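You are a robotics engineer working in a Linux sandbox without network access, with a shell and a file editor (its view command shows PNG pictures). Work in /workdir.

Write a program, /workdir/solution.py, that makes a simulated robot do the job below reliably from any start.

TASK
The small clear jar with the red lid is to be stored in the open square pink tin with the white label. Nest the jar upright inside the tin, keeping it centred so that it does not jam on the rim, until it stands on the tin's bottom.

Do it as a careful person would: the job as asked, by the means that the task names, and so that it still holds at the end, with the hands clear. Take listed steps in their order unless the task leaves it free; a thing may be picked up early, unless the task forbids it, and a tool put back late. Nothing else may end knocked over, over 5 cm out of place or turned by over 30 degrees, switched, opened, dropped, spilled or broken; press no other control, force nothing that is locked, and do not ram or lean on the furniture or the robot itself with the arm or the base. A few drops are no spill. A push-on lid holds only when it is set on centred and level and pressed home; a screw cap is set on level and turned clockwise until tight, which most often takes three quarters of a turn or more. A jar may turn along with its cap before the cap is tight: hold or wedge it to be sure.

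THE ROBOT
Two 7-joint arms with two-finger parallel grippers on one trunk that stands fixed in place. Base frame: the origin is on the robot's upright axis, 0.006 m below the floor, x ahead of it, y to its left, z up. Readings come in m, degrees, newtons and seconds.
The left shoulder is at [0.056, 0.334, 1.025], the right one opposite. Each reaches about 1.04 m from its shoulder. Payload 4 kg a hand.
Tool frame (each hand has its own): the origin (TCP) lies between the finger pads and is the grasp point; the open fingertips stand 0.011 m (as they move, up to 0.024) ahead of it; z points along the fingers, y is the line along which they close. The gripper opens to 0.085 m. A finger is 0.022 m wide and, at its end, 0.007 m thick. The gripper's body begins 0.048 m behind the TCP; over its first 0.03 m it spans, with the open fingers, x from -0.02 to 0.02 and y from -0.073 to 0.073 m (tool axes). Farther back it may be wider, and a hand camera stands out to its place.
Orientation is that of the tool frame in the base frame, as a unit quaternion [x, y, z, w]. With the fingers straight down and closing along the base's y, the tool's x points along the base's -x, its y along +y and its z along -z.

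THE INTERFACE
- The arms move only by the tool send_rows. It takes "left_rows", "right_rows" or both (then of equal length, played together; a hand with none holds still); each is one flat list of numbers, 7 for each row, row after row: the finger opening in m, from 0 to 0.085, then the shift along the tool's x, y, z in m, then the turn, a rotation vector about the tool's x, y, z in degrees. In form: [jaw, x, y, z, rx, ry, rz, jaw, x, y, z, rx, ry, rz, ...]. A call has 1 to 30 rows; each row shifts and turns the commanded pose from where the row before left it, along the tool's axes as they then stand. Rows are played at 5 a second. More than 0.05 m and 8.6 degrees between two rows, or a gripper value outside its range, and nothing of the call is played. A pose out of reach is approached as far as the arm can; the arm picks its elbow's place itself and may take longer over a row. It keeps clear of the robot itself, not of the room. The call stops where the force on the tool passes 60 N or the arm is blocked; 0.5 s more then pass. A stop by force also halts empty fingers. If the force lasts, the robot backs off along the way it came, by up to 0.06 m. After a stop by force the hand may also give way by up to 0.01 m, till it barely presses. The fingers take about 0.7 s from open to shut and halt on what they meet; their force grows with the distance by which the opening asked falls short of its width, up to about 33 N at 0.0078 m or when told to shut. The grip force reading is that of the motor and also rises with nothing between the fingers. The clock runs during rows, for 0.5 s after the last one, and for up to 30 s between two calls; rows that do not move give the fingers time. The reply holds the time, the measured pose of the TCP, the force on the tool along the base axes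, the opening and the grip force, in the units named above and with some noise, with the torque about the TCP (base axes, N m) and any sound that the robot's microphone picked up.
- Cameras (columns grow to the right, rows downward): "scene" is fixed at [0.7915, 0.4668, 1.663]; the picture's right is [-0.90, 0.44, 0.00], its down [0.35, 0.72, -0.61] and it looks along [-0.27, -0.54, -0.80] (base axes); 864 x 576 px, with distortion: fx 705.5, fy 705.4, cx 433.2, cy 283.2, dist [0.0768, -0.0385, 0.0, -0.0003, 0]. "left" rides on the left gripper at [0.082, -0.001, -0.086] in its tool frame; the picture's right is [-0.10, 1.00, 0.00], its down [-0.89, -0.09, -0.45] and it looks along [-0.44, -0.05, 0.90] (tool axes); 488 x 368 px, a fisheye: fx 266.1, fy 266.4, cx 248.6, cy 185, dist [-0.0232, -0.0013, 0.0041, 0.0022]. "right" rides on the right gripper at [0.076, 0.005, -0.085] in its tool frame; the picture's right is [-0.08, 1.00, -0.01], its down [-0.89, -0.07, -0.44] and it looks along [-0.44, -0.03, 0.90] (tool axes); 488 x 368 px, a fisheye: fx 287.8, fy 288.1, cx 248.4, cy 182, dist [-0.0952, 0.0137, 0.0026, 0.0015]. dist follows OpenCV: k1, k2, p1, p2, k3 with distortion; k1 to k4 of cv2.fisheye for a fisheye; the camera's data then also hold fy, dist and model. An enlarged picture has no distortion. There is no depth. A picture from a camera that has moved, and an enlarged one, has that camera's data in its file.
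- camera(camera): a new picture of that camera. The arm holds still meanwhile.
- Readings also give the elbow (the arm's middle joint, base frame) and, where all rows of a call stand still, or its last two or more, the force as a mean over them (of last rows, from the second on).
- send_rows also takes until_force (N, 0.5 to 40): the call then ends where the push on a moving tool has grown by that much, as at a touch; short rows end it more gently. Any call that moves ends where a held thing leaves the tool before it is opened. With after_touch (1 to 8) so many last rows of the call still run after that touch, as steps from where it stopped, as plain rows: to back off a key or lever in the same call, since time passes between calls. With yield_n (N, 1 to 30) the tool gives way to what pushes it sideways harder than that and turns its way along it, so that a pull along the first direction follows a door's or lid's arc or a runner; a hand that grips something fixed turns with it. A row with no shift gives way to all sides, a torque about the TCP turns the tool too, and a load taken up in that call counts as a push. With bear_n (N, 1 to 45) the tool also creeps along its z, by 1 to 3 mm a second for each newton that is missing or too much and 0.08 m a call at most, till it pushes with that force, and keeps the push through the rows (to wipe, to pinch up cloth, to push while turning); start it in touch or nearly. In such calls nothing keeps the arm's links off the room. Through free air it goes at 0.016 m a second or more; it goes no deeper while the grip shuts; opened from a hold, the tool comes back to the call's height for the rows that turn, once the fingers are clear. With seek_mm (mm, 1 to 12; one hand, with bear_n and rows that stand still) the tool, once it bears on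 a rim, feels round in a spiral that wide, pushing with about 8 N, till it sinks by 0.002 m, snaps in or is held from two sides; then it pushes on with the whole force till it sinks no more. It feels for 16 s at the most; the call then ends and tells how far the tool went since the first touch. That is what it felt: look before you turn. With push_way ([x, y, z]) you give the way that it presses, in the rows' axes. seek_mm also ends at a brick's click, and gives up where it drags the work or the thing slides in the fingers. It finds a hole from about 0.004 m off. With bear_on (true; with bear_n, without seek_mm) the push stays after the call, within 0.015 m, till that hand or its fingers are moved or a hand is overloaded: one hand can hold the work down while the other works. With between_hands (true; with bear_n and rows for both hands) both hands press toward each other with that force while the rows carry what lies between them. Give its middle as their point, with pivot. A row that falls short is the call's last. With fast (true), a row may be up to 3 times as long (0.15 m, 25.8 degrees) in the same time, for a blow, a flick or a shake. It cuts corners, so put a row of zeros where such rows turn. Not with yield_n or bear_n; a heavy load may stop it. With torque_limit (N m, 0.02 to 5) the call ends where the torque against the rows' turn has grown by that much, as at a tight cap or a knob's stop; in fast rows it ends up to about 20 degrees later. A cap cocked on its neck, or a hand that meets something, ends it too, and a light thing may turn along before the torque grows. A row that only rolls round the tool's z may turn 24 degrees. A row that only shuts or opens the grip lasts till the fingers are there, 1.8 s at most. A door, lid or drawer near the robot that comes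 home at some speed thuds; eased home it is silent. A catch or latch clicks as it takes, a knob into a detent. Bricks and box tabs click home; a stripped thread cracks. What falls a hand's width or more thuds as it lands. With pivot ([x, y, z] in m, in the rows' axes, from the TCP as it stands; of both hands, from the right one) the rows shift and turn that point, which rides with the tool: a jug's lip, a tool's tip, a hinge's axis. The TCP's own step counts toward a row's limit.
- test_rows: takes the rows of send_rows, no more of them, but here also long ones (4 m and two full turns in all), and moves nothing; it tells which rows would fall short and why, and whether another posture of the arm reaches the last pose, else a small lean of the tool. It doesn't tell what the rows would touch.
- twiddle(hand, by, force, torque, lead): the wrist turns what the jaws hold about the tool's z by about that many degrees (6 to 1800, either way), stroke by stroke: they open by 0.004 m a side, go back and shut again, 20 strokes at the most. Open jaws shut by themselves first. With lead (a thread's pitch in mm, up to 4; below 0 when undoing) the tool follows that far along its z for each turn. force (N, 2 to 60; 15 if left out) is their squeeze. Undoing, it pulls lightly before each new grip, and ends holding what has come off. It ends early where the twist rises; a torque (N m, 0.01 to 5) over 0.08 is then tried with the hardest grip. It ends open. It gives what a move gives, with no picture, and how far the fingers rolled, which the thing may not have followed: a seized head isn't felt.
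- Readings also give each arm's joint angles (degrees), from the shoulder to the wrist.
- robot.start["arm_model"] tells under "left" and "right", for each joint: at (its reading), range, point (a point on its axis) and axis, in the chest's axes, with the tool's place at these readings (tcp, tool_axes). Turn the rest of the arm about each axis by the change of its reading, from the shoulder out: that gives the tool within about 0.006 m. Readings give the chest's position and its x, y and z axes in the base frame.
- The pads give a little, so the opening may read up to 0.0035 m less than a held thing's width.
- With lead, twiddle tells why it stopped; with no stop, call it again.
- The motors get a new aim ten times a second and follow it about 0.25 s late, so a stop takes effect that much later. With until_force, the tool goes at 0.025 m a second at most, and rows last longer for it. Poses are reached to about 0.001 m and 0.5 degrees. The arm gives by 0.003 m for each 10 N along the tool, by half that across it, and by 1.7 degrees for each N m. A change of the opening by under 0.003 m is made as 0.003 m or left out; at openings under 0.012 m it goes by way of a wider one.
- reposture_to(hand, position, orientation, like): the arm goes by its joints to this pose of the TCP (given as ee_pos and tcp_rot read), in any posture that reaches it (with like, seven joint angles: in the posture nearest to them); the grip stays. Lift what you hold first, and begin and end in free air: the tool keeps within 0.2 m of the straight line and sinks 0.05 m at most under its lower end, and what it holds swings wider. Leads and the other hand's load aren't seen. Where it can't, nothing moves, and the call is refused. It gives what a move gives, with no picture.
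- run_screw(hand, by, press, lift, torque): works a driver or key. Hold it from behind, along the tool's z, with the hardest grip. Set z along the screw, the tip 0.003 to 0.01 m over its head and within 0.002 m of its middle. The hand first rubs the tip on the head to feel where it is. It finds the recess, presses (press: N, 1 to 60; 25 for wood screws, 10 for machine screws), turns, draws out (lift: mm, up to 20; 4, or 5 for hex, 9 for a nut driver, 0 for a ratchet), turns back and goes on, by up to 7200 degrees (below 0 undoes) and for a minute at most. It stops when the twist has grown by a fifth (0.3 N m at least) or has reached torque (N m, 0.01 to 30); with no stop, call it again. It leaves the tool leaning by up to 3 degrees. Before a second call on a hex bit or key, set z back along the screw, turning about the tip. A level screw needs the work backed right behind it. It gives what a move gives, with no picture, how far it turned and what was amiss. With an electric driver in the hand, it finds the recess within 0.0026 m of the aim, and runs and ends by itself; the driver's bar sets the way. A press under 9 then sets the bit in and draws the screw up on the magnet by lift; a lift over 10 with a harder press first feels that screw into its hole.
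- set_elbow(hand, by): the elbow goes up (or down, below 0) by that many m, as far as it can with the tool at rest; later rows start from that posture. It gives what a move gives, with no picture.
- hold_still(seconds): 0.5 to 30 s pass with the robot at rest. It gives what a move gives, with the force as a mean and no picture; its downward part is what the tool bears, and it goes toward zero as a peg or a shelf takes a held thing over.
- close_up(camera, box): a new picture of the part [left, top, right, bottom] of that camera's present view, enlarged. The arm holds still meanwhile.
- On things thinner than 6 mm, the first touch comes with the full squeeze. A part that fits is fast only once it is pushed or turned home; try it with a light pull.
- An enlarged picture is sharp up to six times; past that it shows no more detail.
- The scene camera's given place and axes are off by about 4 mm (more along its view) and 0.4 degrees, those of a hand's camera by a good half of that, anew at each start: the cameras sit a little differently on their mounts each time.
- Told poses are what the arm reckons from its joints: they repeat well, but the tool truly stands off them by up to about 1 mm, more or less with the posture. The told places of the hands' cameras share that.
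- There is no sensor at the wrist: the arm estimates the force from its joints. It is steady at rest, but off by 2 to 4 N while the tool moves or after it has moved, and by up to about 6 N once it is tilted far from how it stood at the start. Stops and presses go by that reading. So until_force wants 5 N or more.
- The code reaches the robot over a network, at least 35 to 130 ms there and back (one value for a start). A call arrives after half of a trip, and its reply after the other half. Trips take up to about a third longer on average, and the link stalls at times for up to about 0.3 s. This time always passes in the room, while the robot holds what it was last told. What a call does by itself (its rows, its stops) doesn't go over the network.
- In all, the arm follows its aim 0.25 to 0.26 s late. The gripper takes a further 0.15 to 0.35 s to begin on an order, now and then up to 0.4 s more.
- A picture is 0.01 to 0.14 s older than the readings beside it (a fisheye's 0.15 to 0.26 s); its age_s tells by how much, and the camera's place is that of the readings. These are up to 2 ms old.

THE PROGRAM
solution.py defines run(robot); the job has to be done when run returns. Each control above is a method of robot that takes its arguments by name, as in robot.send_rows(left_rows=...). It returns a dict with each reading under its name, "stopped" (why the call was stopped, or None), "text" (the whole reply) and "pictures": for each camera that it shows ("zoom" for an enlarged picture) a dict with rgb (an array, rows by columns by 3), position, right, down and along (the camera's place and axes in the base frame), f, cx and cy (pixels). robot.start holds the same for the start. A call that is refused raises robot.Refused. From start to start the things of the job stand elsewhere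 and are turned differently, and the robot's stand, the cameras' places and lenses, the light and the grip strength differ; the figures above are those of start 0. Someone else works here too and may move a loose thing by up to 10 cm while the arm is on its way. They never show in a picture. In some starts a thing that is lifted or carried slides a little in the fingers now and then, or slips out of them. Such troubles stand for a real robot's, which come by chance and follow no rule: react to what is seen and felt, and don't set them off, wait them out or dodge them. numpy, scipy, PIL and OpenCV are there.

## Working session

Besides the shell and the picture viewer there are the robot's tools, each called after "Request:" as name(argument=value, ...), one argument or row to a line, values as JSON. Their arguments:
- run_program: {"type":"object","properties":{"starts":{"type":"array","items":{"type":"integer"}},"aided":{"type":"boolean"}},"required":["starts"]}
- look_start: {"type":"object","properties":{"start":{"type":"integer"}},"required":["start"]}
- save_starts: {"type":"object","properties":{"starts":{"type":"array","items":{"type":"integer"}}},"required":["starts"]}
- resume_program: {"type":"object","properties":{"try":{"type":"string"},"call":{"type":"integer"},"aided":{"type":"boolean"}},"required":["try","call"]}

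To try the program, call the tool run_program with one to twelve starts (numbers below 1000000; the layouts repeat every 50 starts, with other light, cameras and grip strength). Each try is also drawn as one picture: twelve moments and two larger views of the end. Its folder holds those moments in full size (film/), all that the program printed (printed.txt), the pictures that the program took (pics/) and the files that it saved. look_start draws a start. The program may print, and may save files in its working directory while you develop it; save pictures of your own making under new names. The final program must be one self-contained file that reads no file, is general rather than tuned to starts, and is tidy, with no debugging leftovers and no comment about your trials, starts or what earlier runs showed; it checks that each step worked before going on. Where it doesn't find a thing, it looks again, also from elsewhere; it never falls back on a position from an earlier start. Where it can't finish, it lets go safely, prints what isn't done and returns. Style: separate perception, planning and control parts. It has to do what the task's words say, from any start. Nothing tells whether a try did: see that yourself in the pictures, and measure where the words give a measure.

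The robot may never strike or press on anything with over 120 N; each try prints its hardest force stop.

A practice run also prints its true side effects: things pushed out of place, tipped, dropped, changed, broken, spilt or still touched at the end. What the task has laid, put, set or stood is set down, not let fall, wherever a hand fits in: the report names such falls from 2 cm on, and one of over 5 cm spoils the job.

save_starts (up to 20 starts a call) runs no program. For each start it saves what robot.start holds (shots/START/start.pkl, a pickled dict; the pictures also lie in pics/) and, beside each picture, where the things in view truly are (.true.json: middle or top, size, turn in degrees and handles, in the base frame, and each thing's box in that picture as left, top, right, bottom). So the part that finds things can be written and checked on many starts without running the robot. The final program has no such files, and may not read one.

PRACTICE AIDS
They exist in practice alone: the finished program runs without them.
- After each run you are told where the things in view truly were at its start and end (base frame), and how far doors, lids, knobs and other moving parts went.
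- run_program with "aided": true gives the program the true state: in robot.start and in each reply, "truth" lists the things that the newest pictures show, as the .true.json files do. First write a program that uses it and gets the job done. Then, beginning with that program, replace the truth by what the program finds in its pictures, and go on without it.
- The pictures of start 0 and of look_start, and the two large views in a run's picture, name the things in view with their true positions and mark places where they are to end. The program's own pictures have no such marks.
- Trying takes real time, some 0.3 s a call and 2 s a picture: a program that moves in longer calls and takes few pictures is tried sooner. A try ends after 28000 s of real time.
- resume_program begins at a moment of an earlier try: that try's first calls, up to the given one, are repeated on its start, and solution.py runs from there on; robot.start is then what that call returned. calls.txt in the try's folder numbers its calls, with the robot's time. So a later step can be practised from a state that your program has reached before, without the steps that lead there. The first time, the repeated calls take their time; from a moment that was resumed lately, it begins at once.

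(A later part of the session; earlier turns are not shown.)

Request:
run_program(
  starts=[3032,3133,3235,3336,3437,3538,3639,3740,3841,3918,4020,4124],
)

```text
start 3032: the program ran to its end; ended at 107 s after 92 calls; force stops 0; side effects: none; picture: runs/056_start3032/film.png
truly, at the start (base frame, m): trim jar middle [0.852, -0.296, 0.843], turned -98.0 degrees; tea tin middle [0.702, -0.306, 0.852], turned 28.0 degrees
truly, at the end (base frame, m): trim jar middle [0.702, -0.306, 0.847], turned -107.0 degrees; tea tin middle [0.702, -0.306, 0.852], turned 28.0 degrees; teaspoon middle [0.729, -0.442, 0.803], turned -16.0 degrees; sponge middle [0.794, -0.17, 0.812]; lid middle [0.962, -0.354, 0.805], turned -58.0 degrees; flask cup middle [0.941, 0.024, 1.028], turned 3.0 degrees; lunch box lid middle [0.734, -0.708, 0.863], turned to -0.0 degrees (shut 0.0, open 105.0); vacuum flask middle [0.941, 0.024, 0.922], turned 3.0 degrees
truly, parts that move: lunch box lid turns from 0 (shut) to 105 (open) degrees: -0 at the start, -0 to -0 on the way, -0 at the end; kettle lid turns from 0 (shut) to 82 (open) degrees: -0 at the start, -0 to -0 on the way, -0 at the end; kettle switch turns from 0 (shut) to 14 (open) degrees: 0 at the start, 0 to 0 on the way, 0 at the end
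Done: the jar stands upright on the tin's bottom.

start 3133: the program ran to its end; ended at 149 s after 125 calls; force stops 0; side effects: none; picture: runs/056_start3133/film.png
truly, at the start (base frame, m): trim jar middle [0.777, 0.233, 0.848], turned 48.0 degrees; tea tin middle [0.808, -0.405, 0.857], turned -20.0 degrees
truly, at the end (base frame, m): trim jar middle [0.81, -0.405, 0.852], turned 45.0 degrees; tea tin middle [0.81, -0.405, 0.857], turned -18.0 degrees; lunch box lid middle [0.811, -0.598, 0.867], turned to -0.0 degrees (shut 0.0, open 105.0); teaspoon middle [0.764, -0.293, 0.807], turned 26.0 degrees; lunch box middle [0.813, -0.596, 0.822], turned -45.0 degrees; kettle switch middle [1.02, -0.539, 0.838], turned to 0.0 degrees (shut 0.0, open 14.0); kettle lid middle [1.094, -0.458, 1.015], turned to -0.0 degrees (shut 0.0, open 82.0); lid middle [0.956, -0.208, 0.809], turned -1.0 degrees; kettle middle [1.103, -0.485, 0.914], turned -71.0 degrees; kettle base middle [1.092, -0.455, 0.812], turned -71.0 degrees
truly, parts that move: lunch box lid turns from 0 (shut) to 105 (open) degrees: -0 at the start, -0 to -0 on the way, -0 at the end; kettle lid turns from 0 (shut) to 82 (open) degrees: -0 at the start, -0 to -0 on the way, -0 at the end; kettle switch turns from 0 (shut) to 14 (open) degrees: 0 at the start, 0 to 0 on the way, 0 at the end
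Setback: the jar is not in the fingers.
Done: the jar stands upright on the tin's bottom.

start 3235: the program ran to its end; ended at 86 s after 62 calls; force stops 0; side effects: none; picture: runs/056_start3235/film.png
truly, at the start (base frame, m): trim jar middle [0.764, 0.287, 0.841], turned -115.0 degrees; tea tin middle [0.766, -0.123, 0.85], turned -19.0 degrees
truly, at the end (base frame, m): trim jar middle [0.766, -0.121, 0.845], turned -172.0 degrees; tea tin middle [0.766, -0.121, 0.85], turned -21.0 degrees; lid middle [0.899, -0.155, 0.803], turned 46.0 degrees; sponge middle [0.768, 0.163, 0.81]; teaspoon middle [0.724, -0.282, 0.801], turned -35.0 degrees; flask cup middle [0.923, 0.224, 1.026], turned -34.0 degrees; vacuum flask middle [0.923, 0.224, 0.92], turned -34.0 degrees; enamel mug middle [1.116, 0.017, 0.834], turned 162.0 degrees
truly, parts that move: kettle lid turns from 0 (shut) to 82 (open) degrees: -0 at the start, -0 to -0 on the way, -0 at the end; lunch box lid turns from 0 (shut) to 105 (open) degrees: -0 at the start, -0 to -0 on the way, -0 at the end; kettle switch turns from 0 (shut) to 14 (open) degrees: 0 at the start, 0 to 0 on the way, 0 at the end
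Done: the jar stands upright on the tin's bottom.

start 3336: the program ran to its end; ended at 142 s after 121 calls; force stops 0; side effects: none; picture: runs/056_start3336/film.png
truly, at the start (base frame, m): trim jar middle [0.898, 0.212, 0.848], turned 4.0 degrees; tea tin middle [0.7, -0.159, 0.857], turned 14.0 degrees
truly, at the end (base frame, m): trim jar middle [0.7, -0.156, 0.852], turned -31.0 degrees; tea tin middle [0.7, -0.156, 0.857], turned 14.0 degrees; sponge middle [0.819, -0.078, 0.816]; teaspoon middle [0.819, -0.334, 0.807], turned 51.0 degrees; lid middle [0.95, -0.256, 0.809], turned 9.0 degrees; flask cup middle [1.011, 0.069, 1.032], turned 12.0 degrees; vacuum flask middle [1.011, 0.069, 0.927], turned 12.0 degrees
Setback: the jar is not in the fingers.
Done: the jar stands upright on the tin's bottom.

start 3437: the program ran to its end; ended at 105 s after 81 calls; force stops 0; side effects: none; picture: runs/056_start3437/film.png
truly, at the start (base frame, m): trim jar middle [0.645, 0.029, 0.838], turned -171.0 degrees; tea tin middle [0.856, -0.402, 0.847], turned -90.0 degrees
truly, at the end (base frame, m): trim jar middle [0.815, -0.454, 0.842], turned 119.0 degrees; tea tin middle [0.815, -0.454, 0.847], turned -88.0 degrees; teaspoon middle [0.779, -0.338, 0.797], turned 69.0 degrees; lunch box lid middle [0.752, -0.595, 0.857], turned to -0.0 degrees (shut 0.0, open 105.0); lunch box middle [0.754, -0.593, 0.812], turned -45.0 degrees; kettle lid middle [1.049, -0.455, 1.005], turned to -0.0 degrees (shut 0.0, open 82.0); kettle switch middle [0.976, -0.538, 0.828], turned to 0.0 degrees (shut 0.0, open 14.0); lid middle [0.906, -0.213, 0.799], turned -40.0 degrees; kettle middle [1.058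, -0.482, 0.904], turned -69.0 degrees; kettle base middle [1.047, -0.452, 0.802], turned -69.0 degrees; sponge middle [0.775, -0.048, 0.806]; enamel mug middle [1.126, -0.238, 0.83], turned 98.0 degrees
truly, parts that move: kettle lid turns from 0 (shut) to 82 (open) degrees: -0 at the start, -0 to -0 on the way, -0 at the end; lunch box lid turns from 0 (shut) to 105 (open) degrees: -0 at the start, -0 to -0 on the way, -0 at the end; kettle switch turns from 0 (shut) to 14 (open) degrees: 0 at the start, 0 to 0 on the way, 0 at the end
Done: the jar stands upright on the tin's bottom.

start 3538: the program ran to its end; ended at 87 s after 72 calls; force stops 0; side effects: none; picture: runs/056_start3538/film.png
truly, at the start (base frame, m): trim jar middle [0.794, 0.224, 0.855], turned 24.0 degrees; tea tin middle [0.8, -0.124, 0.864], turned -40.0 degrees
truly, at the end (base frame, m): trim jar middle [0.8, -0.125, 0.859], turned -14.0 degrees; tea tin middle [0.8, -0.125, 0.864], turned -41.0 degrees; teaspoon middle [0.848, -0.201, 0.814], turned 57.0 degrees; sponge middle [0.869, 0.094, 0.824]; lid middle [0.987, -0.129, 0.816], turned 30.0 degrees; flask cup middle [0.992, 0.22, 1.039], turned 59.0 degrees; vacuum flask middle [0.992, 0.22, 0.934], turned 59.0 degrees
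truly, parts that move: kettle lid turns from 0 (shut) to 82 (open) degrees: -0 at the start, -0 to -0 on the way, -0 at the end; kettle switch turns from 0 (shut) to 14 (open) degrees: 0 at the start, 0 to 0 on the way, 0 at the end
Done: the jar stands upright on the tin's bottom.

start 3639: the program ran to its end; ended at 83 s after 66 calls; force stops 0; side effects: none; picture: runs/056_start3639/film.png
truly, at the start (base frame, m): trim jar middle [0.669, 0.046, 0.854], turned 6.0 degrees; tea tin middle [0.864, -0.051, 0.863], turned 14.0 degrees; sponge middle [0.701, -0.051, 0.822]
truly, at the end (base frame, m): trim jar middle [0.861, -0.049, 0.858], turned 4.0 degrees; tea tin middle [0.861, -0.049, 0.863], turned 15.0 degrees; flask cup middle [0.919, 0.08, 1.038], turned -8.0 degrees; vacuum flask middle [0.919, 0.08, 0.933], turned -8.0 degrees; sponge middle [0.701, -0.051, 0.822]; lid middle [0.904, -0.266, 0.815], turned 25.0 degrees; enamel mug middle [1.093, -0.11, 0.846], turned 13.0 degrees; enamel mug middle [1.156, 0.004, 0.846], turned -37.0 degrees; teaspoon middle [0.778, -0.388, 0.813], turned -18.0 degrees
Done: the jar stands upright on the tin's bottom.

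start 3740: the program ran to its end; ended at 102 s after 80 calls; force stops 0; side effects: none; picture: runs/056_start3740/film.png
truly, at the start (base frame, m): trim jar middle [0.681, 0.115, 0.848], turned 18.0 degrees; tea tin middle [0.744, -0.257, 0.857], turned 88.0 degrees
truly, at the end (base frame, m): trim jar middle [0.743, -0.257, 0.852], turned 24.0 degrees; tea tin middle [0.743, -0.257, 0.857], turned 87.0 degrees; teaspoon middle [0.743, -0.39, 0.808], turned 47.0 degrees; lid middle [0.901, -0.273, 0.81], turned 10.0 degrees; lunch box lid middle [0.691, -0.585, 0.868], turned to -0.0 degrees (shut 0.0, open 105.0); lunch box middle [0.693, -0.583, 0.822], turned -43.0 degrees; sponge middle [0.803, 0.02, 0.817]; kettle switch middle [0.938, -0.595, 0.839], turned to 0.0 degrees (shut 0.0, open 14.0); kettle middle [1.026, -0.55, 0.914], turned -77.0 degrees; kettle base middle [1.019, -0.519, 0.812], turned -77.0 degrees
truly, parts that move: lunch box lid turns from 0 (shut) to 105 (open) degrees: -0 at the start, -0 to -0 on the way, -0 at the end; kettle lid turns from 0 (shut) to 82 (open) degrees: -0 at the start, -0 to -0 on the way, -0 at the end; kettle switch turns from 0 (shut) to 14 (open) degrees: 0 at the start, 0 to 0 on the way, 0 at the end
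Setback: the fingers did not meet the tin.
Done: the jar stands upright on the tin's bottom.

start 3841: the program ran to its end; ended at 92 s after 74 calls; force stops 0; side effects: none; picture: runs/056_start3841/film.png
truly, at the start (base frame, m): trim jar middle [0.882, -0.014, 0.845], turned 127.0 degrees; tea tin middle [0.689, -0.185, 0.854], turned 1.0 degrees
truly, at the end (base frame, m): trim jar middle [0.687, -0.184, 0.849], turned 131.0 degrees; tea tin middle [0.687, -0.184, 0.854], turned -3.0 degrees; sponge middle [0.779, -0.076, 0.814]; teaspoon middle [0.804, -0.309, 0.805], turned -39.0 degrees; lid middle [0.946, -0.255, 0.807], turned -47.0 degrees; flask cup middle [0.914, 0.081, 1.03], turned -57.0 degrees; vacuum flask middle [0.914, 0.081, 0.924], turned -57.0 degrees
truly, parts that move: lunch box lid turns from 0 (shut) to 105 (open) degrees: -0 at the start, -0 to -0 on the way, -0 at the end; kettle lid turns from 0 (shut) to 82 (open) degrees: -0 at the start, -0 to -0 on the way, -0 at the end; kettle switch turns from 0 (shut) to 14 (open) degrees: 0 at the start, 0 to 0 on the way, 0 at the end
Done: the jar stands upright on the tin's bottom.

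start 3918: the program ran to its end; ended at 99 s after 78 calls; force stops 0; side effects: none; picture: runs/056_start3918/film.png
truly, at the start (base frame, m): trim jar middle [0.864, 0.249, 0.85], turned -90.0 degrees; tea tin middle [0.812, -0.096, 0.859], turned -42.0 degrees
truly, at the end (base frame, m): trim jar middle [0.814, -0.095, 0.854], turned -90.0 degrees; tea tin middle [0.814, -0.095, 0.859], turned -45.0 degrees; sponge middle [0.791, 0.07, 0.818]; teaspoon middle [0.806, -0.297, 0.809], turned -40.0 degrees; lid middle [0.998, -0.18, 0.811], turned -20.0 degrees; flask cup middle [1.0, 0.187, 1.034], turned 30.0 degrees; vacuum flask middle [1.0, 0.187, 0.929], turned 30.0 degrees; enamel mug middle [1.114, 0.013, 0.842], turned 125.0 degrees
Done: the jar stands upright on the tin's bottom.

start 4020: the program ran to its end; ended at 110 s after 86 calls; force stops 0; side effects: none; picture: runs/056_start4020/film.png
truly, at the start (base frame, m): trim jar middle [0.783, 0.283, 0.843], turned 65.0 degrees; tea tin middle [0.796, -0.138, 0.852], turned -76.0 degrees
truly, at the end (base frame, m): trim jar middle [0.796, -0.138, 0.847], turned 43.0 degrees; tea tin middle [0.796, -0.138, 0.852], turned -75.0 degrees; teaspoon middle [0.797, -0.259, 0.802], turned 3.0 degrees; lid middle [0.949, -0.108, 0.804], turned -46.0 degrees; sponge middle [0.701, 0.145, 0.811]; flask cup middle [0.894, 0.225, 1.027], turned -22.0 degrees; vacuum flask middle [0.894, 0.225, 0.922], turned -22.0 degrees; kettle lid middle [1.095, -0.334, 1.01], turned to -0.0 degrees (shut 0.0, open 82.0); enamel mug middle [1.123, -0.046, 0.835], turned 117.0 degrees
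truly, parts that move: kettle lid turns from 0 (shut) to 82 (open) degrees: -0 at the start, -0 to -0 on the way, -0 at the end; kettle switch turns from 0 (shut) to 14 (open) degrees: 0 at the start, 0 to 0 on the way, 0 at the end; lunch box lid turns from 0 (shut) to 105 (open) degrees: -0 at the start, -0 to -0 on the way, -0 at the end
Done: the jar stands upright on the tin's bottom.

start 4124: the program ran to its end; ended at 127 s after 109 calls; force stops 0; side effects: none; picture: runs/056_start4124/film.png
truly, at the start (base frame, m): trim jar middle [0.485, 0.125, 0.839], turned -97.0 degrees; tea tin middle [0.498, -0.123, 0.848], turned 109.0 degrees; flask cup middle [0.646, 0.223, 1.023], turned 4.0 degrees; vacuum flask middle [0.646, 0.223, 0.918], turned 4.0 degrees; sponge middle [0.55, -0.001, 0.807]
truly, at the end (base frame, m): trim jar middle [0.501, -0.124, 0.843], turned -117.0 degrees; tea tin middle [0.501, -0.124, 0.848], turned 108.0 degrees; sponge middle [0.55, -0.001, 0.807]; teaspoon middle [0.608, -0.215, 0.798], turned -18.0 degrees; lid middle [0.734, -0.131, 0.8], turned 48.0 degrees; flask cup middle [0.646, 0.223, 1.023], turned 4.0 degrees; vacuum flask middle [0.646, 0.223, 0.918], turned 4.0 degrees; lunch box lid middle [0.59, -0.497, 0.858], turned to -0.0 degrees (shut 0.0, open 105.0)
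truly, parts that move: lunch box lid turns from 0 (shut) to 105 (open) degrees: -0 at the start, -0 to -0 on the way, -0 at the end; kettle switch turns from 0 (shut) to 14 (open) degrees: 0 at the start, 0 to 0 on the way, 0 at the end
Setback: the lid is not where it belongs at the fingers.
Done: the jar stands upright on the tin's bottom.
```

```bash
cd /workdir && md5sum solution.py && grep -H Setback runs/05[456]_*/printed.txt; tail -32 runs/056_start3740/calls.txt | tr '\n' ';'; python3 - <<'E'
import cv2,numpy as np
ims=[cv2.imread(f'/workdir/runs/{r}/film.png')[:600] for r in ('056_start3133','056_start3336','056_start3740')]
cv2.imwrite('/tmp/a.png',np.vstack(ims))
ims=[cv2.imread(f'/workdir/runs/{r}/film.png')[:600] for r in ('055_start1210','055_start1312','056_start4124')]
cv2.imwrite('/tmp/b.png',np.vstack(ims))
E
```

```text
383387f483817419e8f2e9ac377db340  solution.py
runs/054_start45/printed.txt:Setback: the jar is not in the fingers.
runs/054_start47/printed.txt:Setback: the lid is not where it belongs at the fingers.
runs/055_start1210/printed.txt:Setback: the jar is not where it seemed to be.
runs/055_start1312/printed.txt:Setback: the lid is not where it belongs at the fingers.
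runs/056_start3133/printed.txt:Setback: the jar is not in the fingers.
runs/056_start3336/printed.txt:Setback: the jar is not in the fingers.
runs/056_start3740/printed.txt:Setback: the fingers did not meet the tin.
runs/056_start4124/printed.txt:Setback: the lid is not where it belongs at the fingers.
49 66.3 s send_rows;50 67.2 s send_rows;51 71.5 s send_rows;52 74.3 s send_rows;53 77.3 s send_rows;54 78.4 s hold_still;55 79.7 s send_rows;56 81.1 s send_rows;57 82.7 s send_rows;58 84.5 s send_rows;59 86.5 s send_rows;60 87.5 s send_rows;61 88.7 s send_rows;62 88.8 s camera;63 90.0 s hold_still;64 90.1 s camera;65 91.2 s hold_still;66 91.3 s camera;67 93.6 s send_rows;68 94.7 s hold_still;69 94.8 s camera;70 95.0 s close_up;71 96.9 s send_rows;72 98.0 s hold_still;73 98.1 s camera;74 98.3 s close_up;75 99.6 s send_rows;76 100.7 s hold_still;77 100.8 s camera;78 100.9 s close_up;79 101.1 s close_up;80 102.0 s send_rows;
```

View /tmp/a.png

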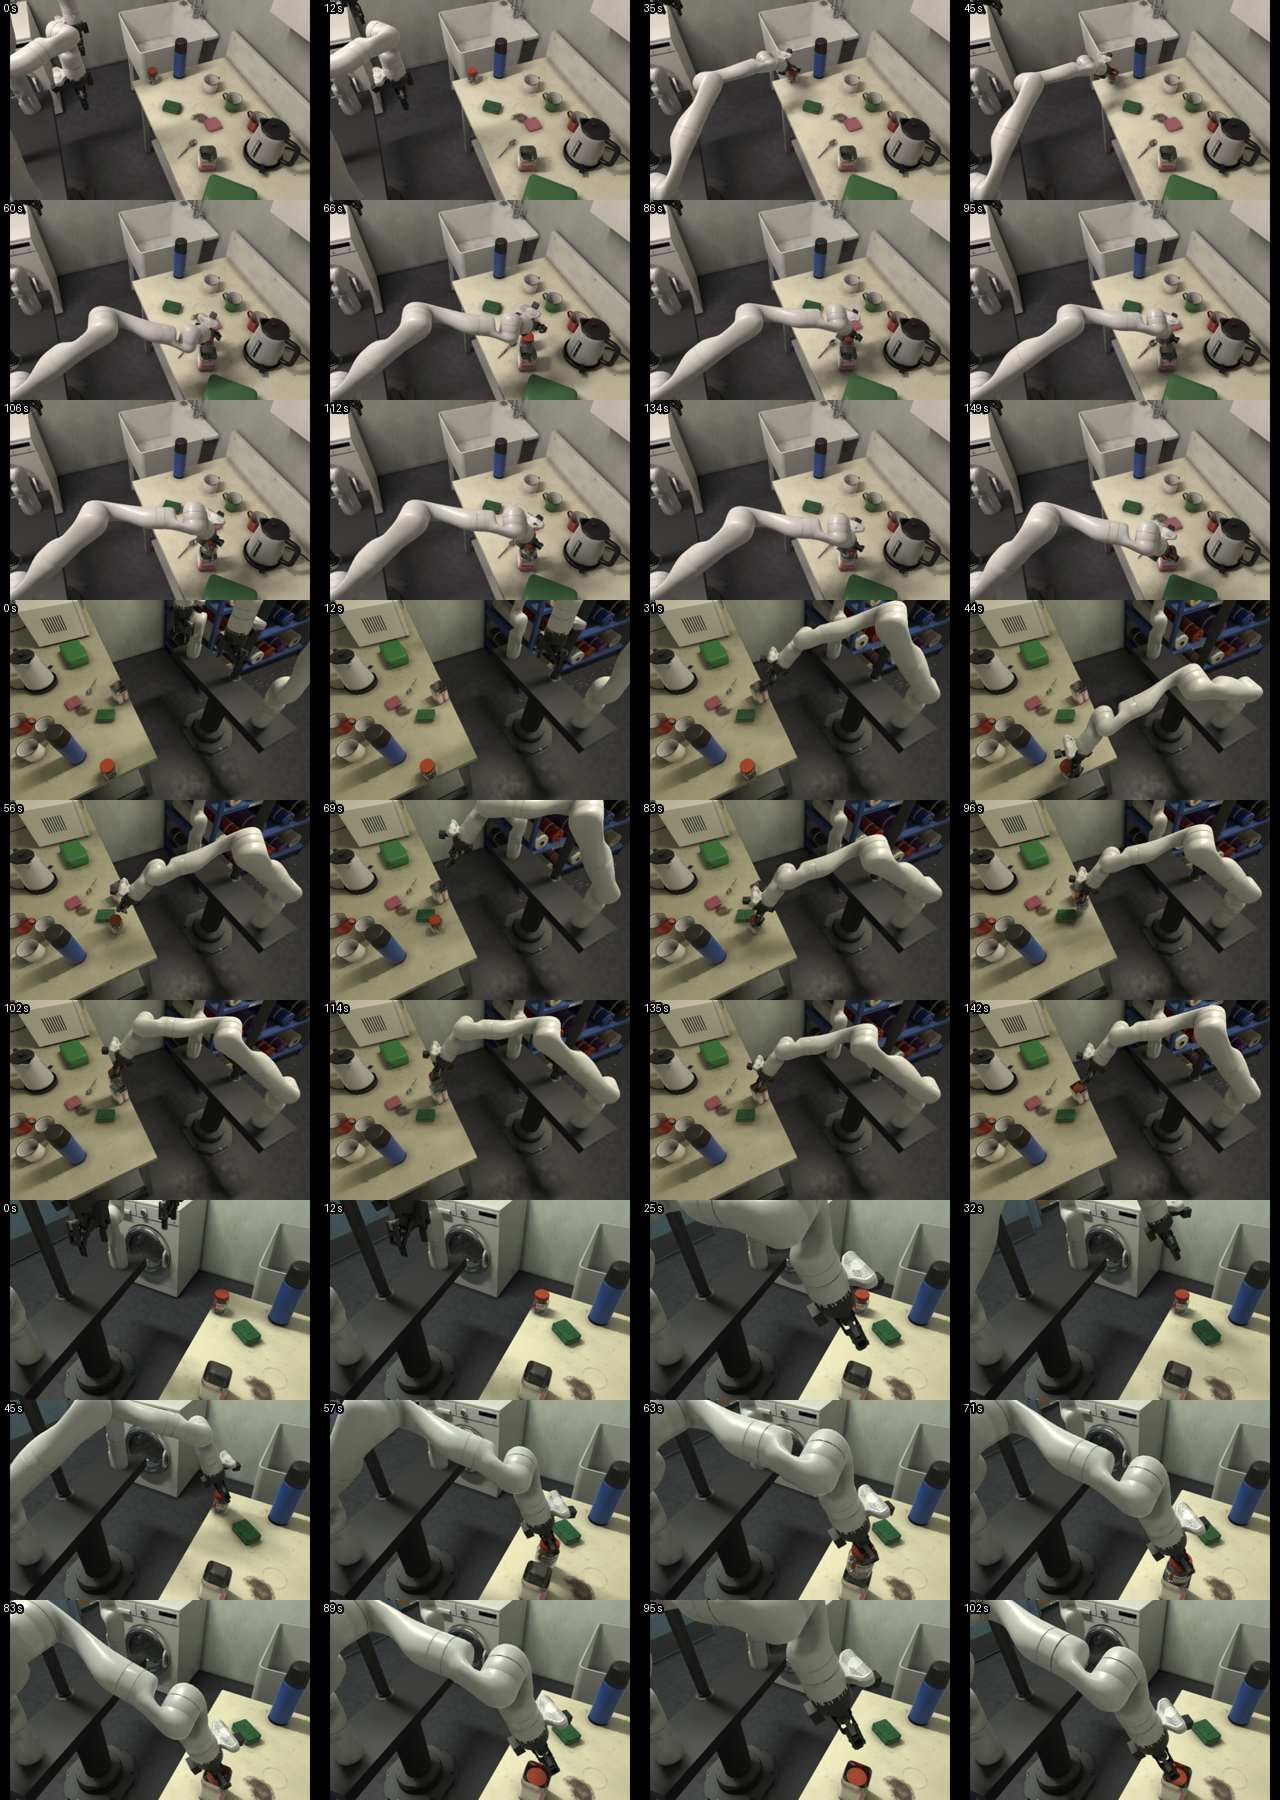

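View /tmp/b.png

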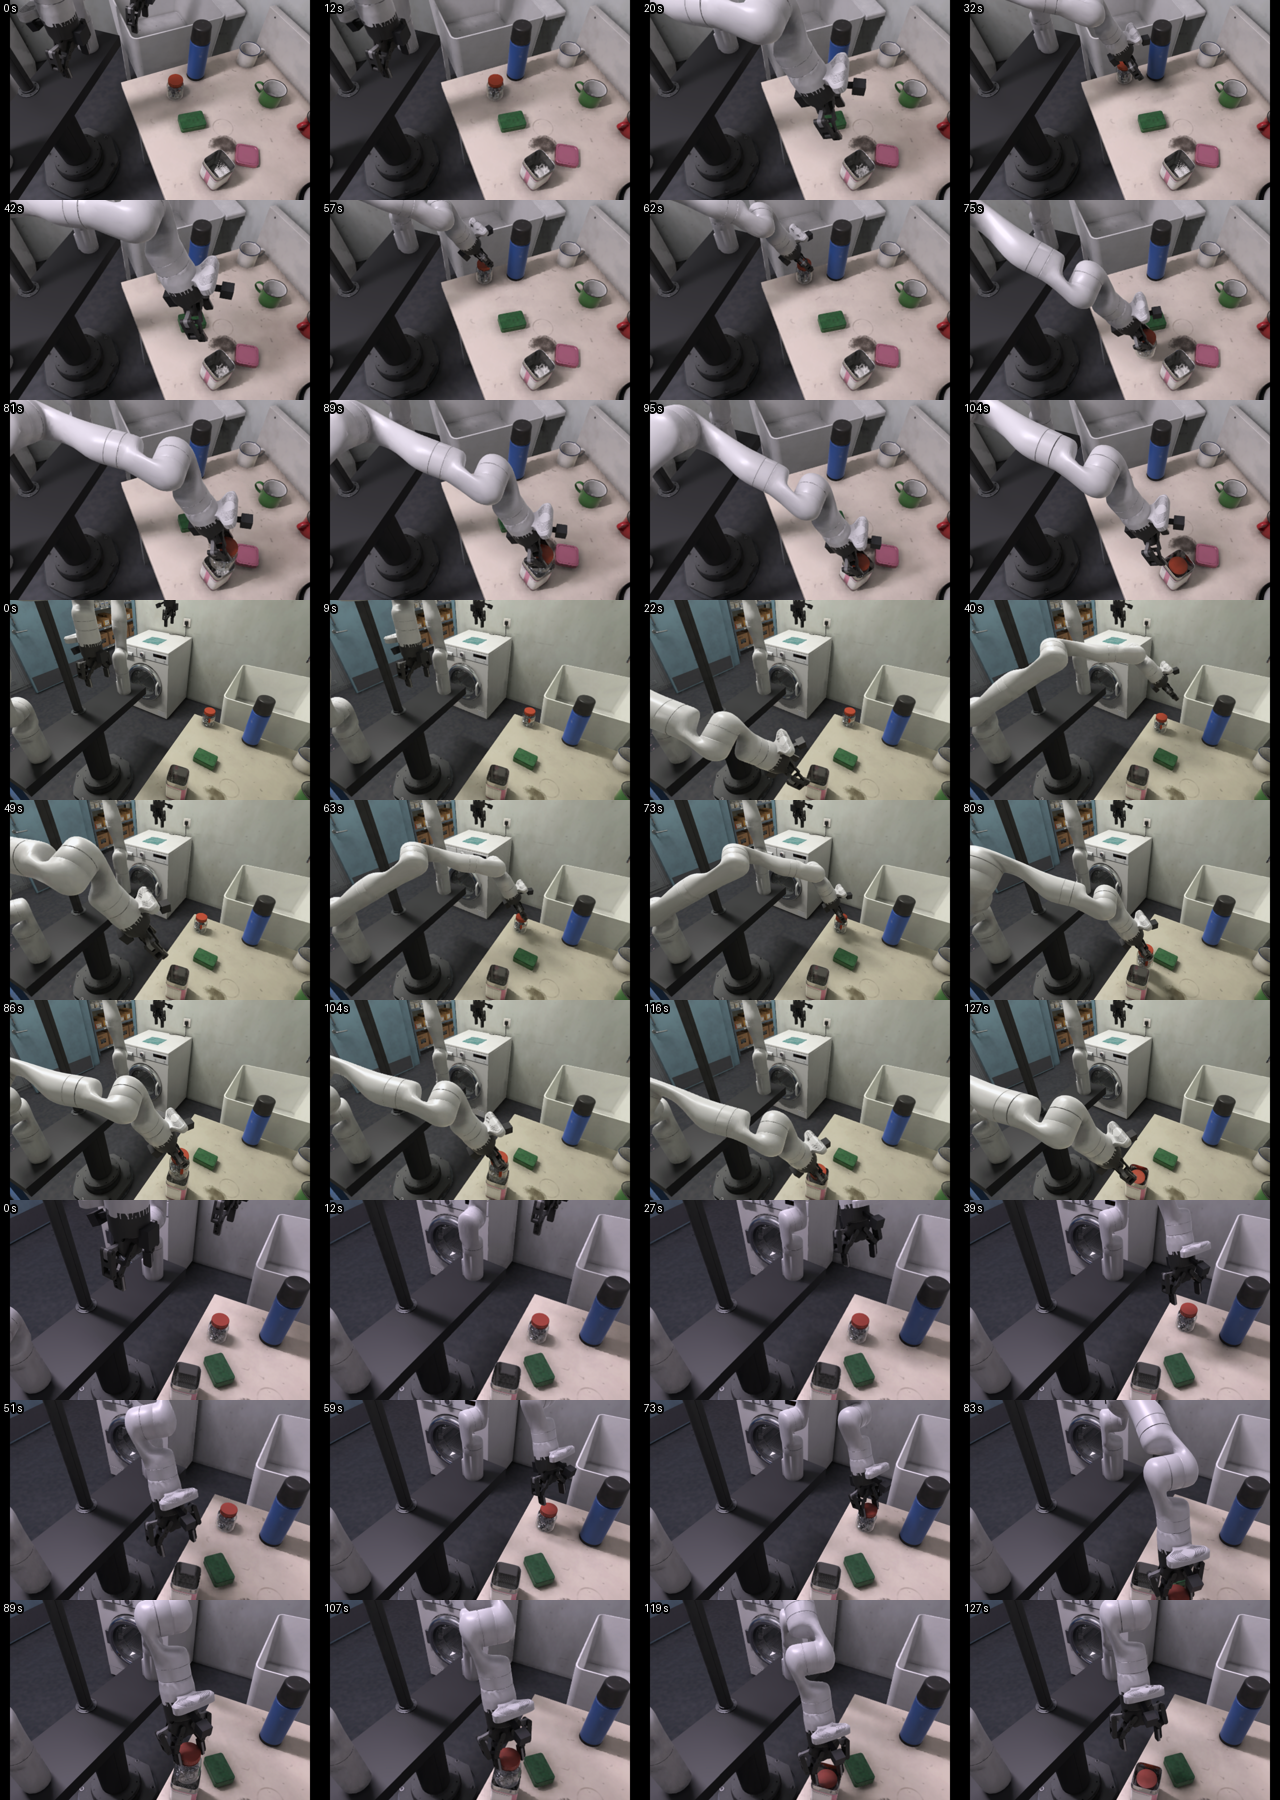

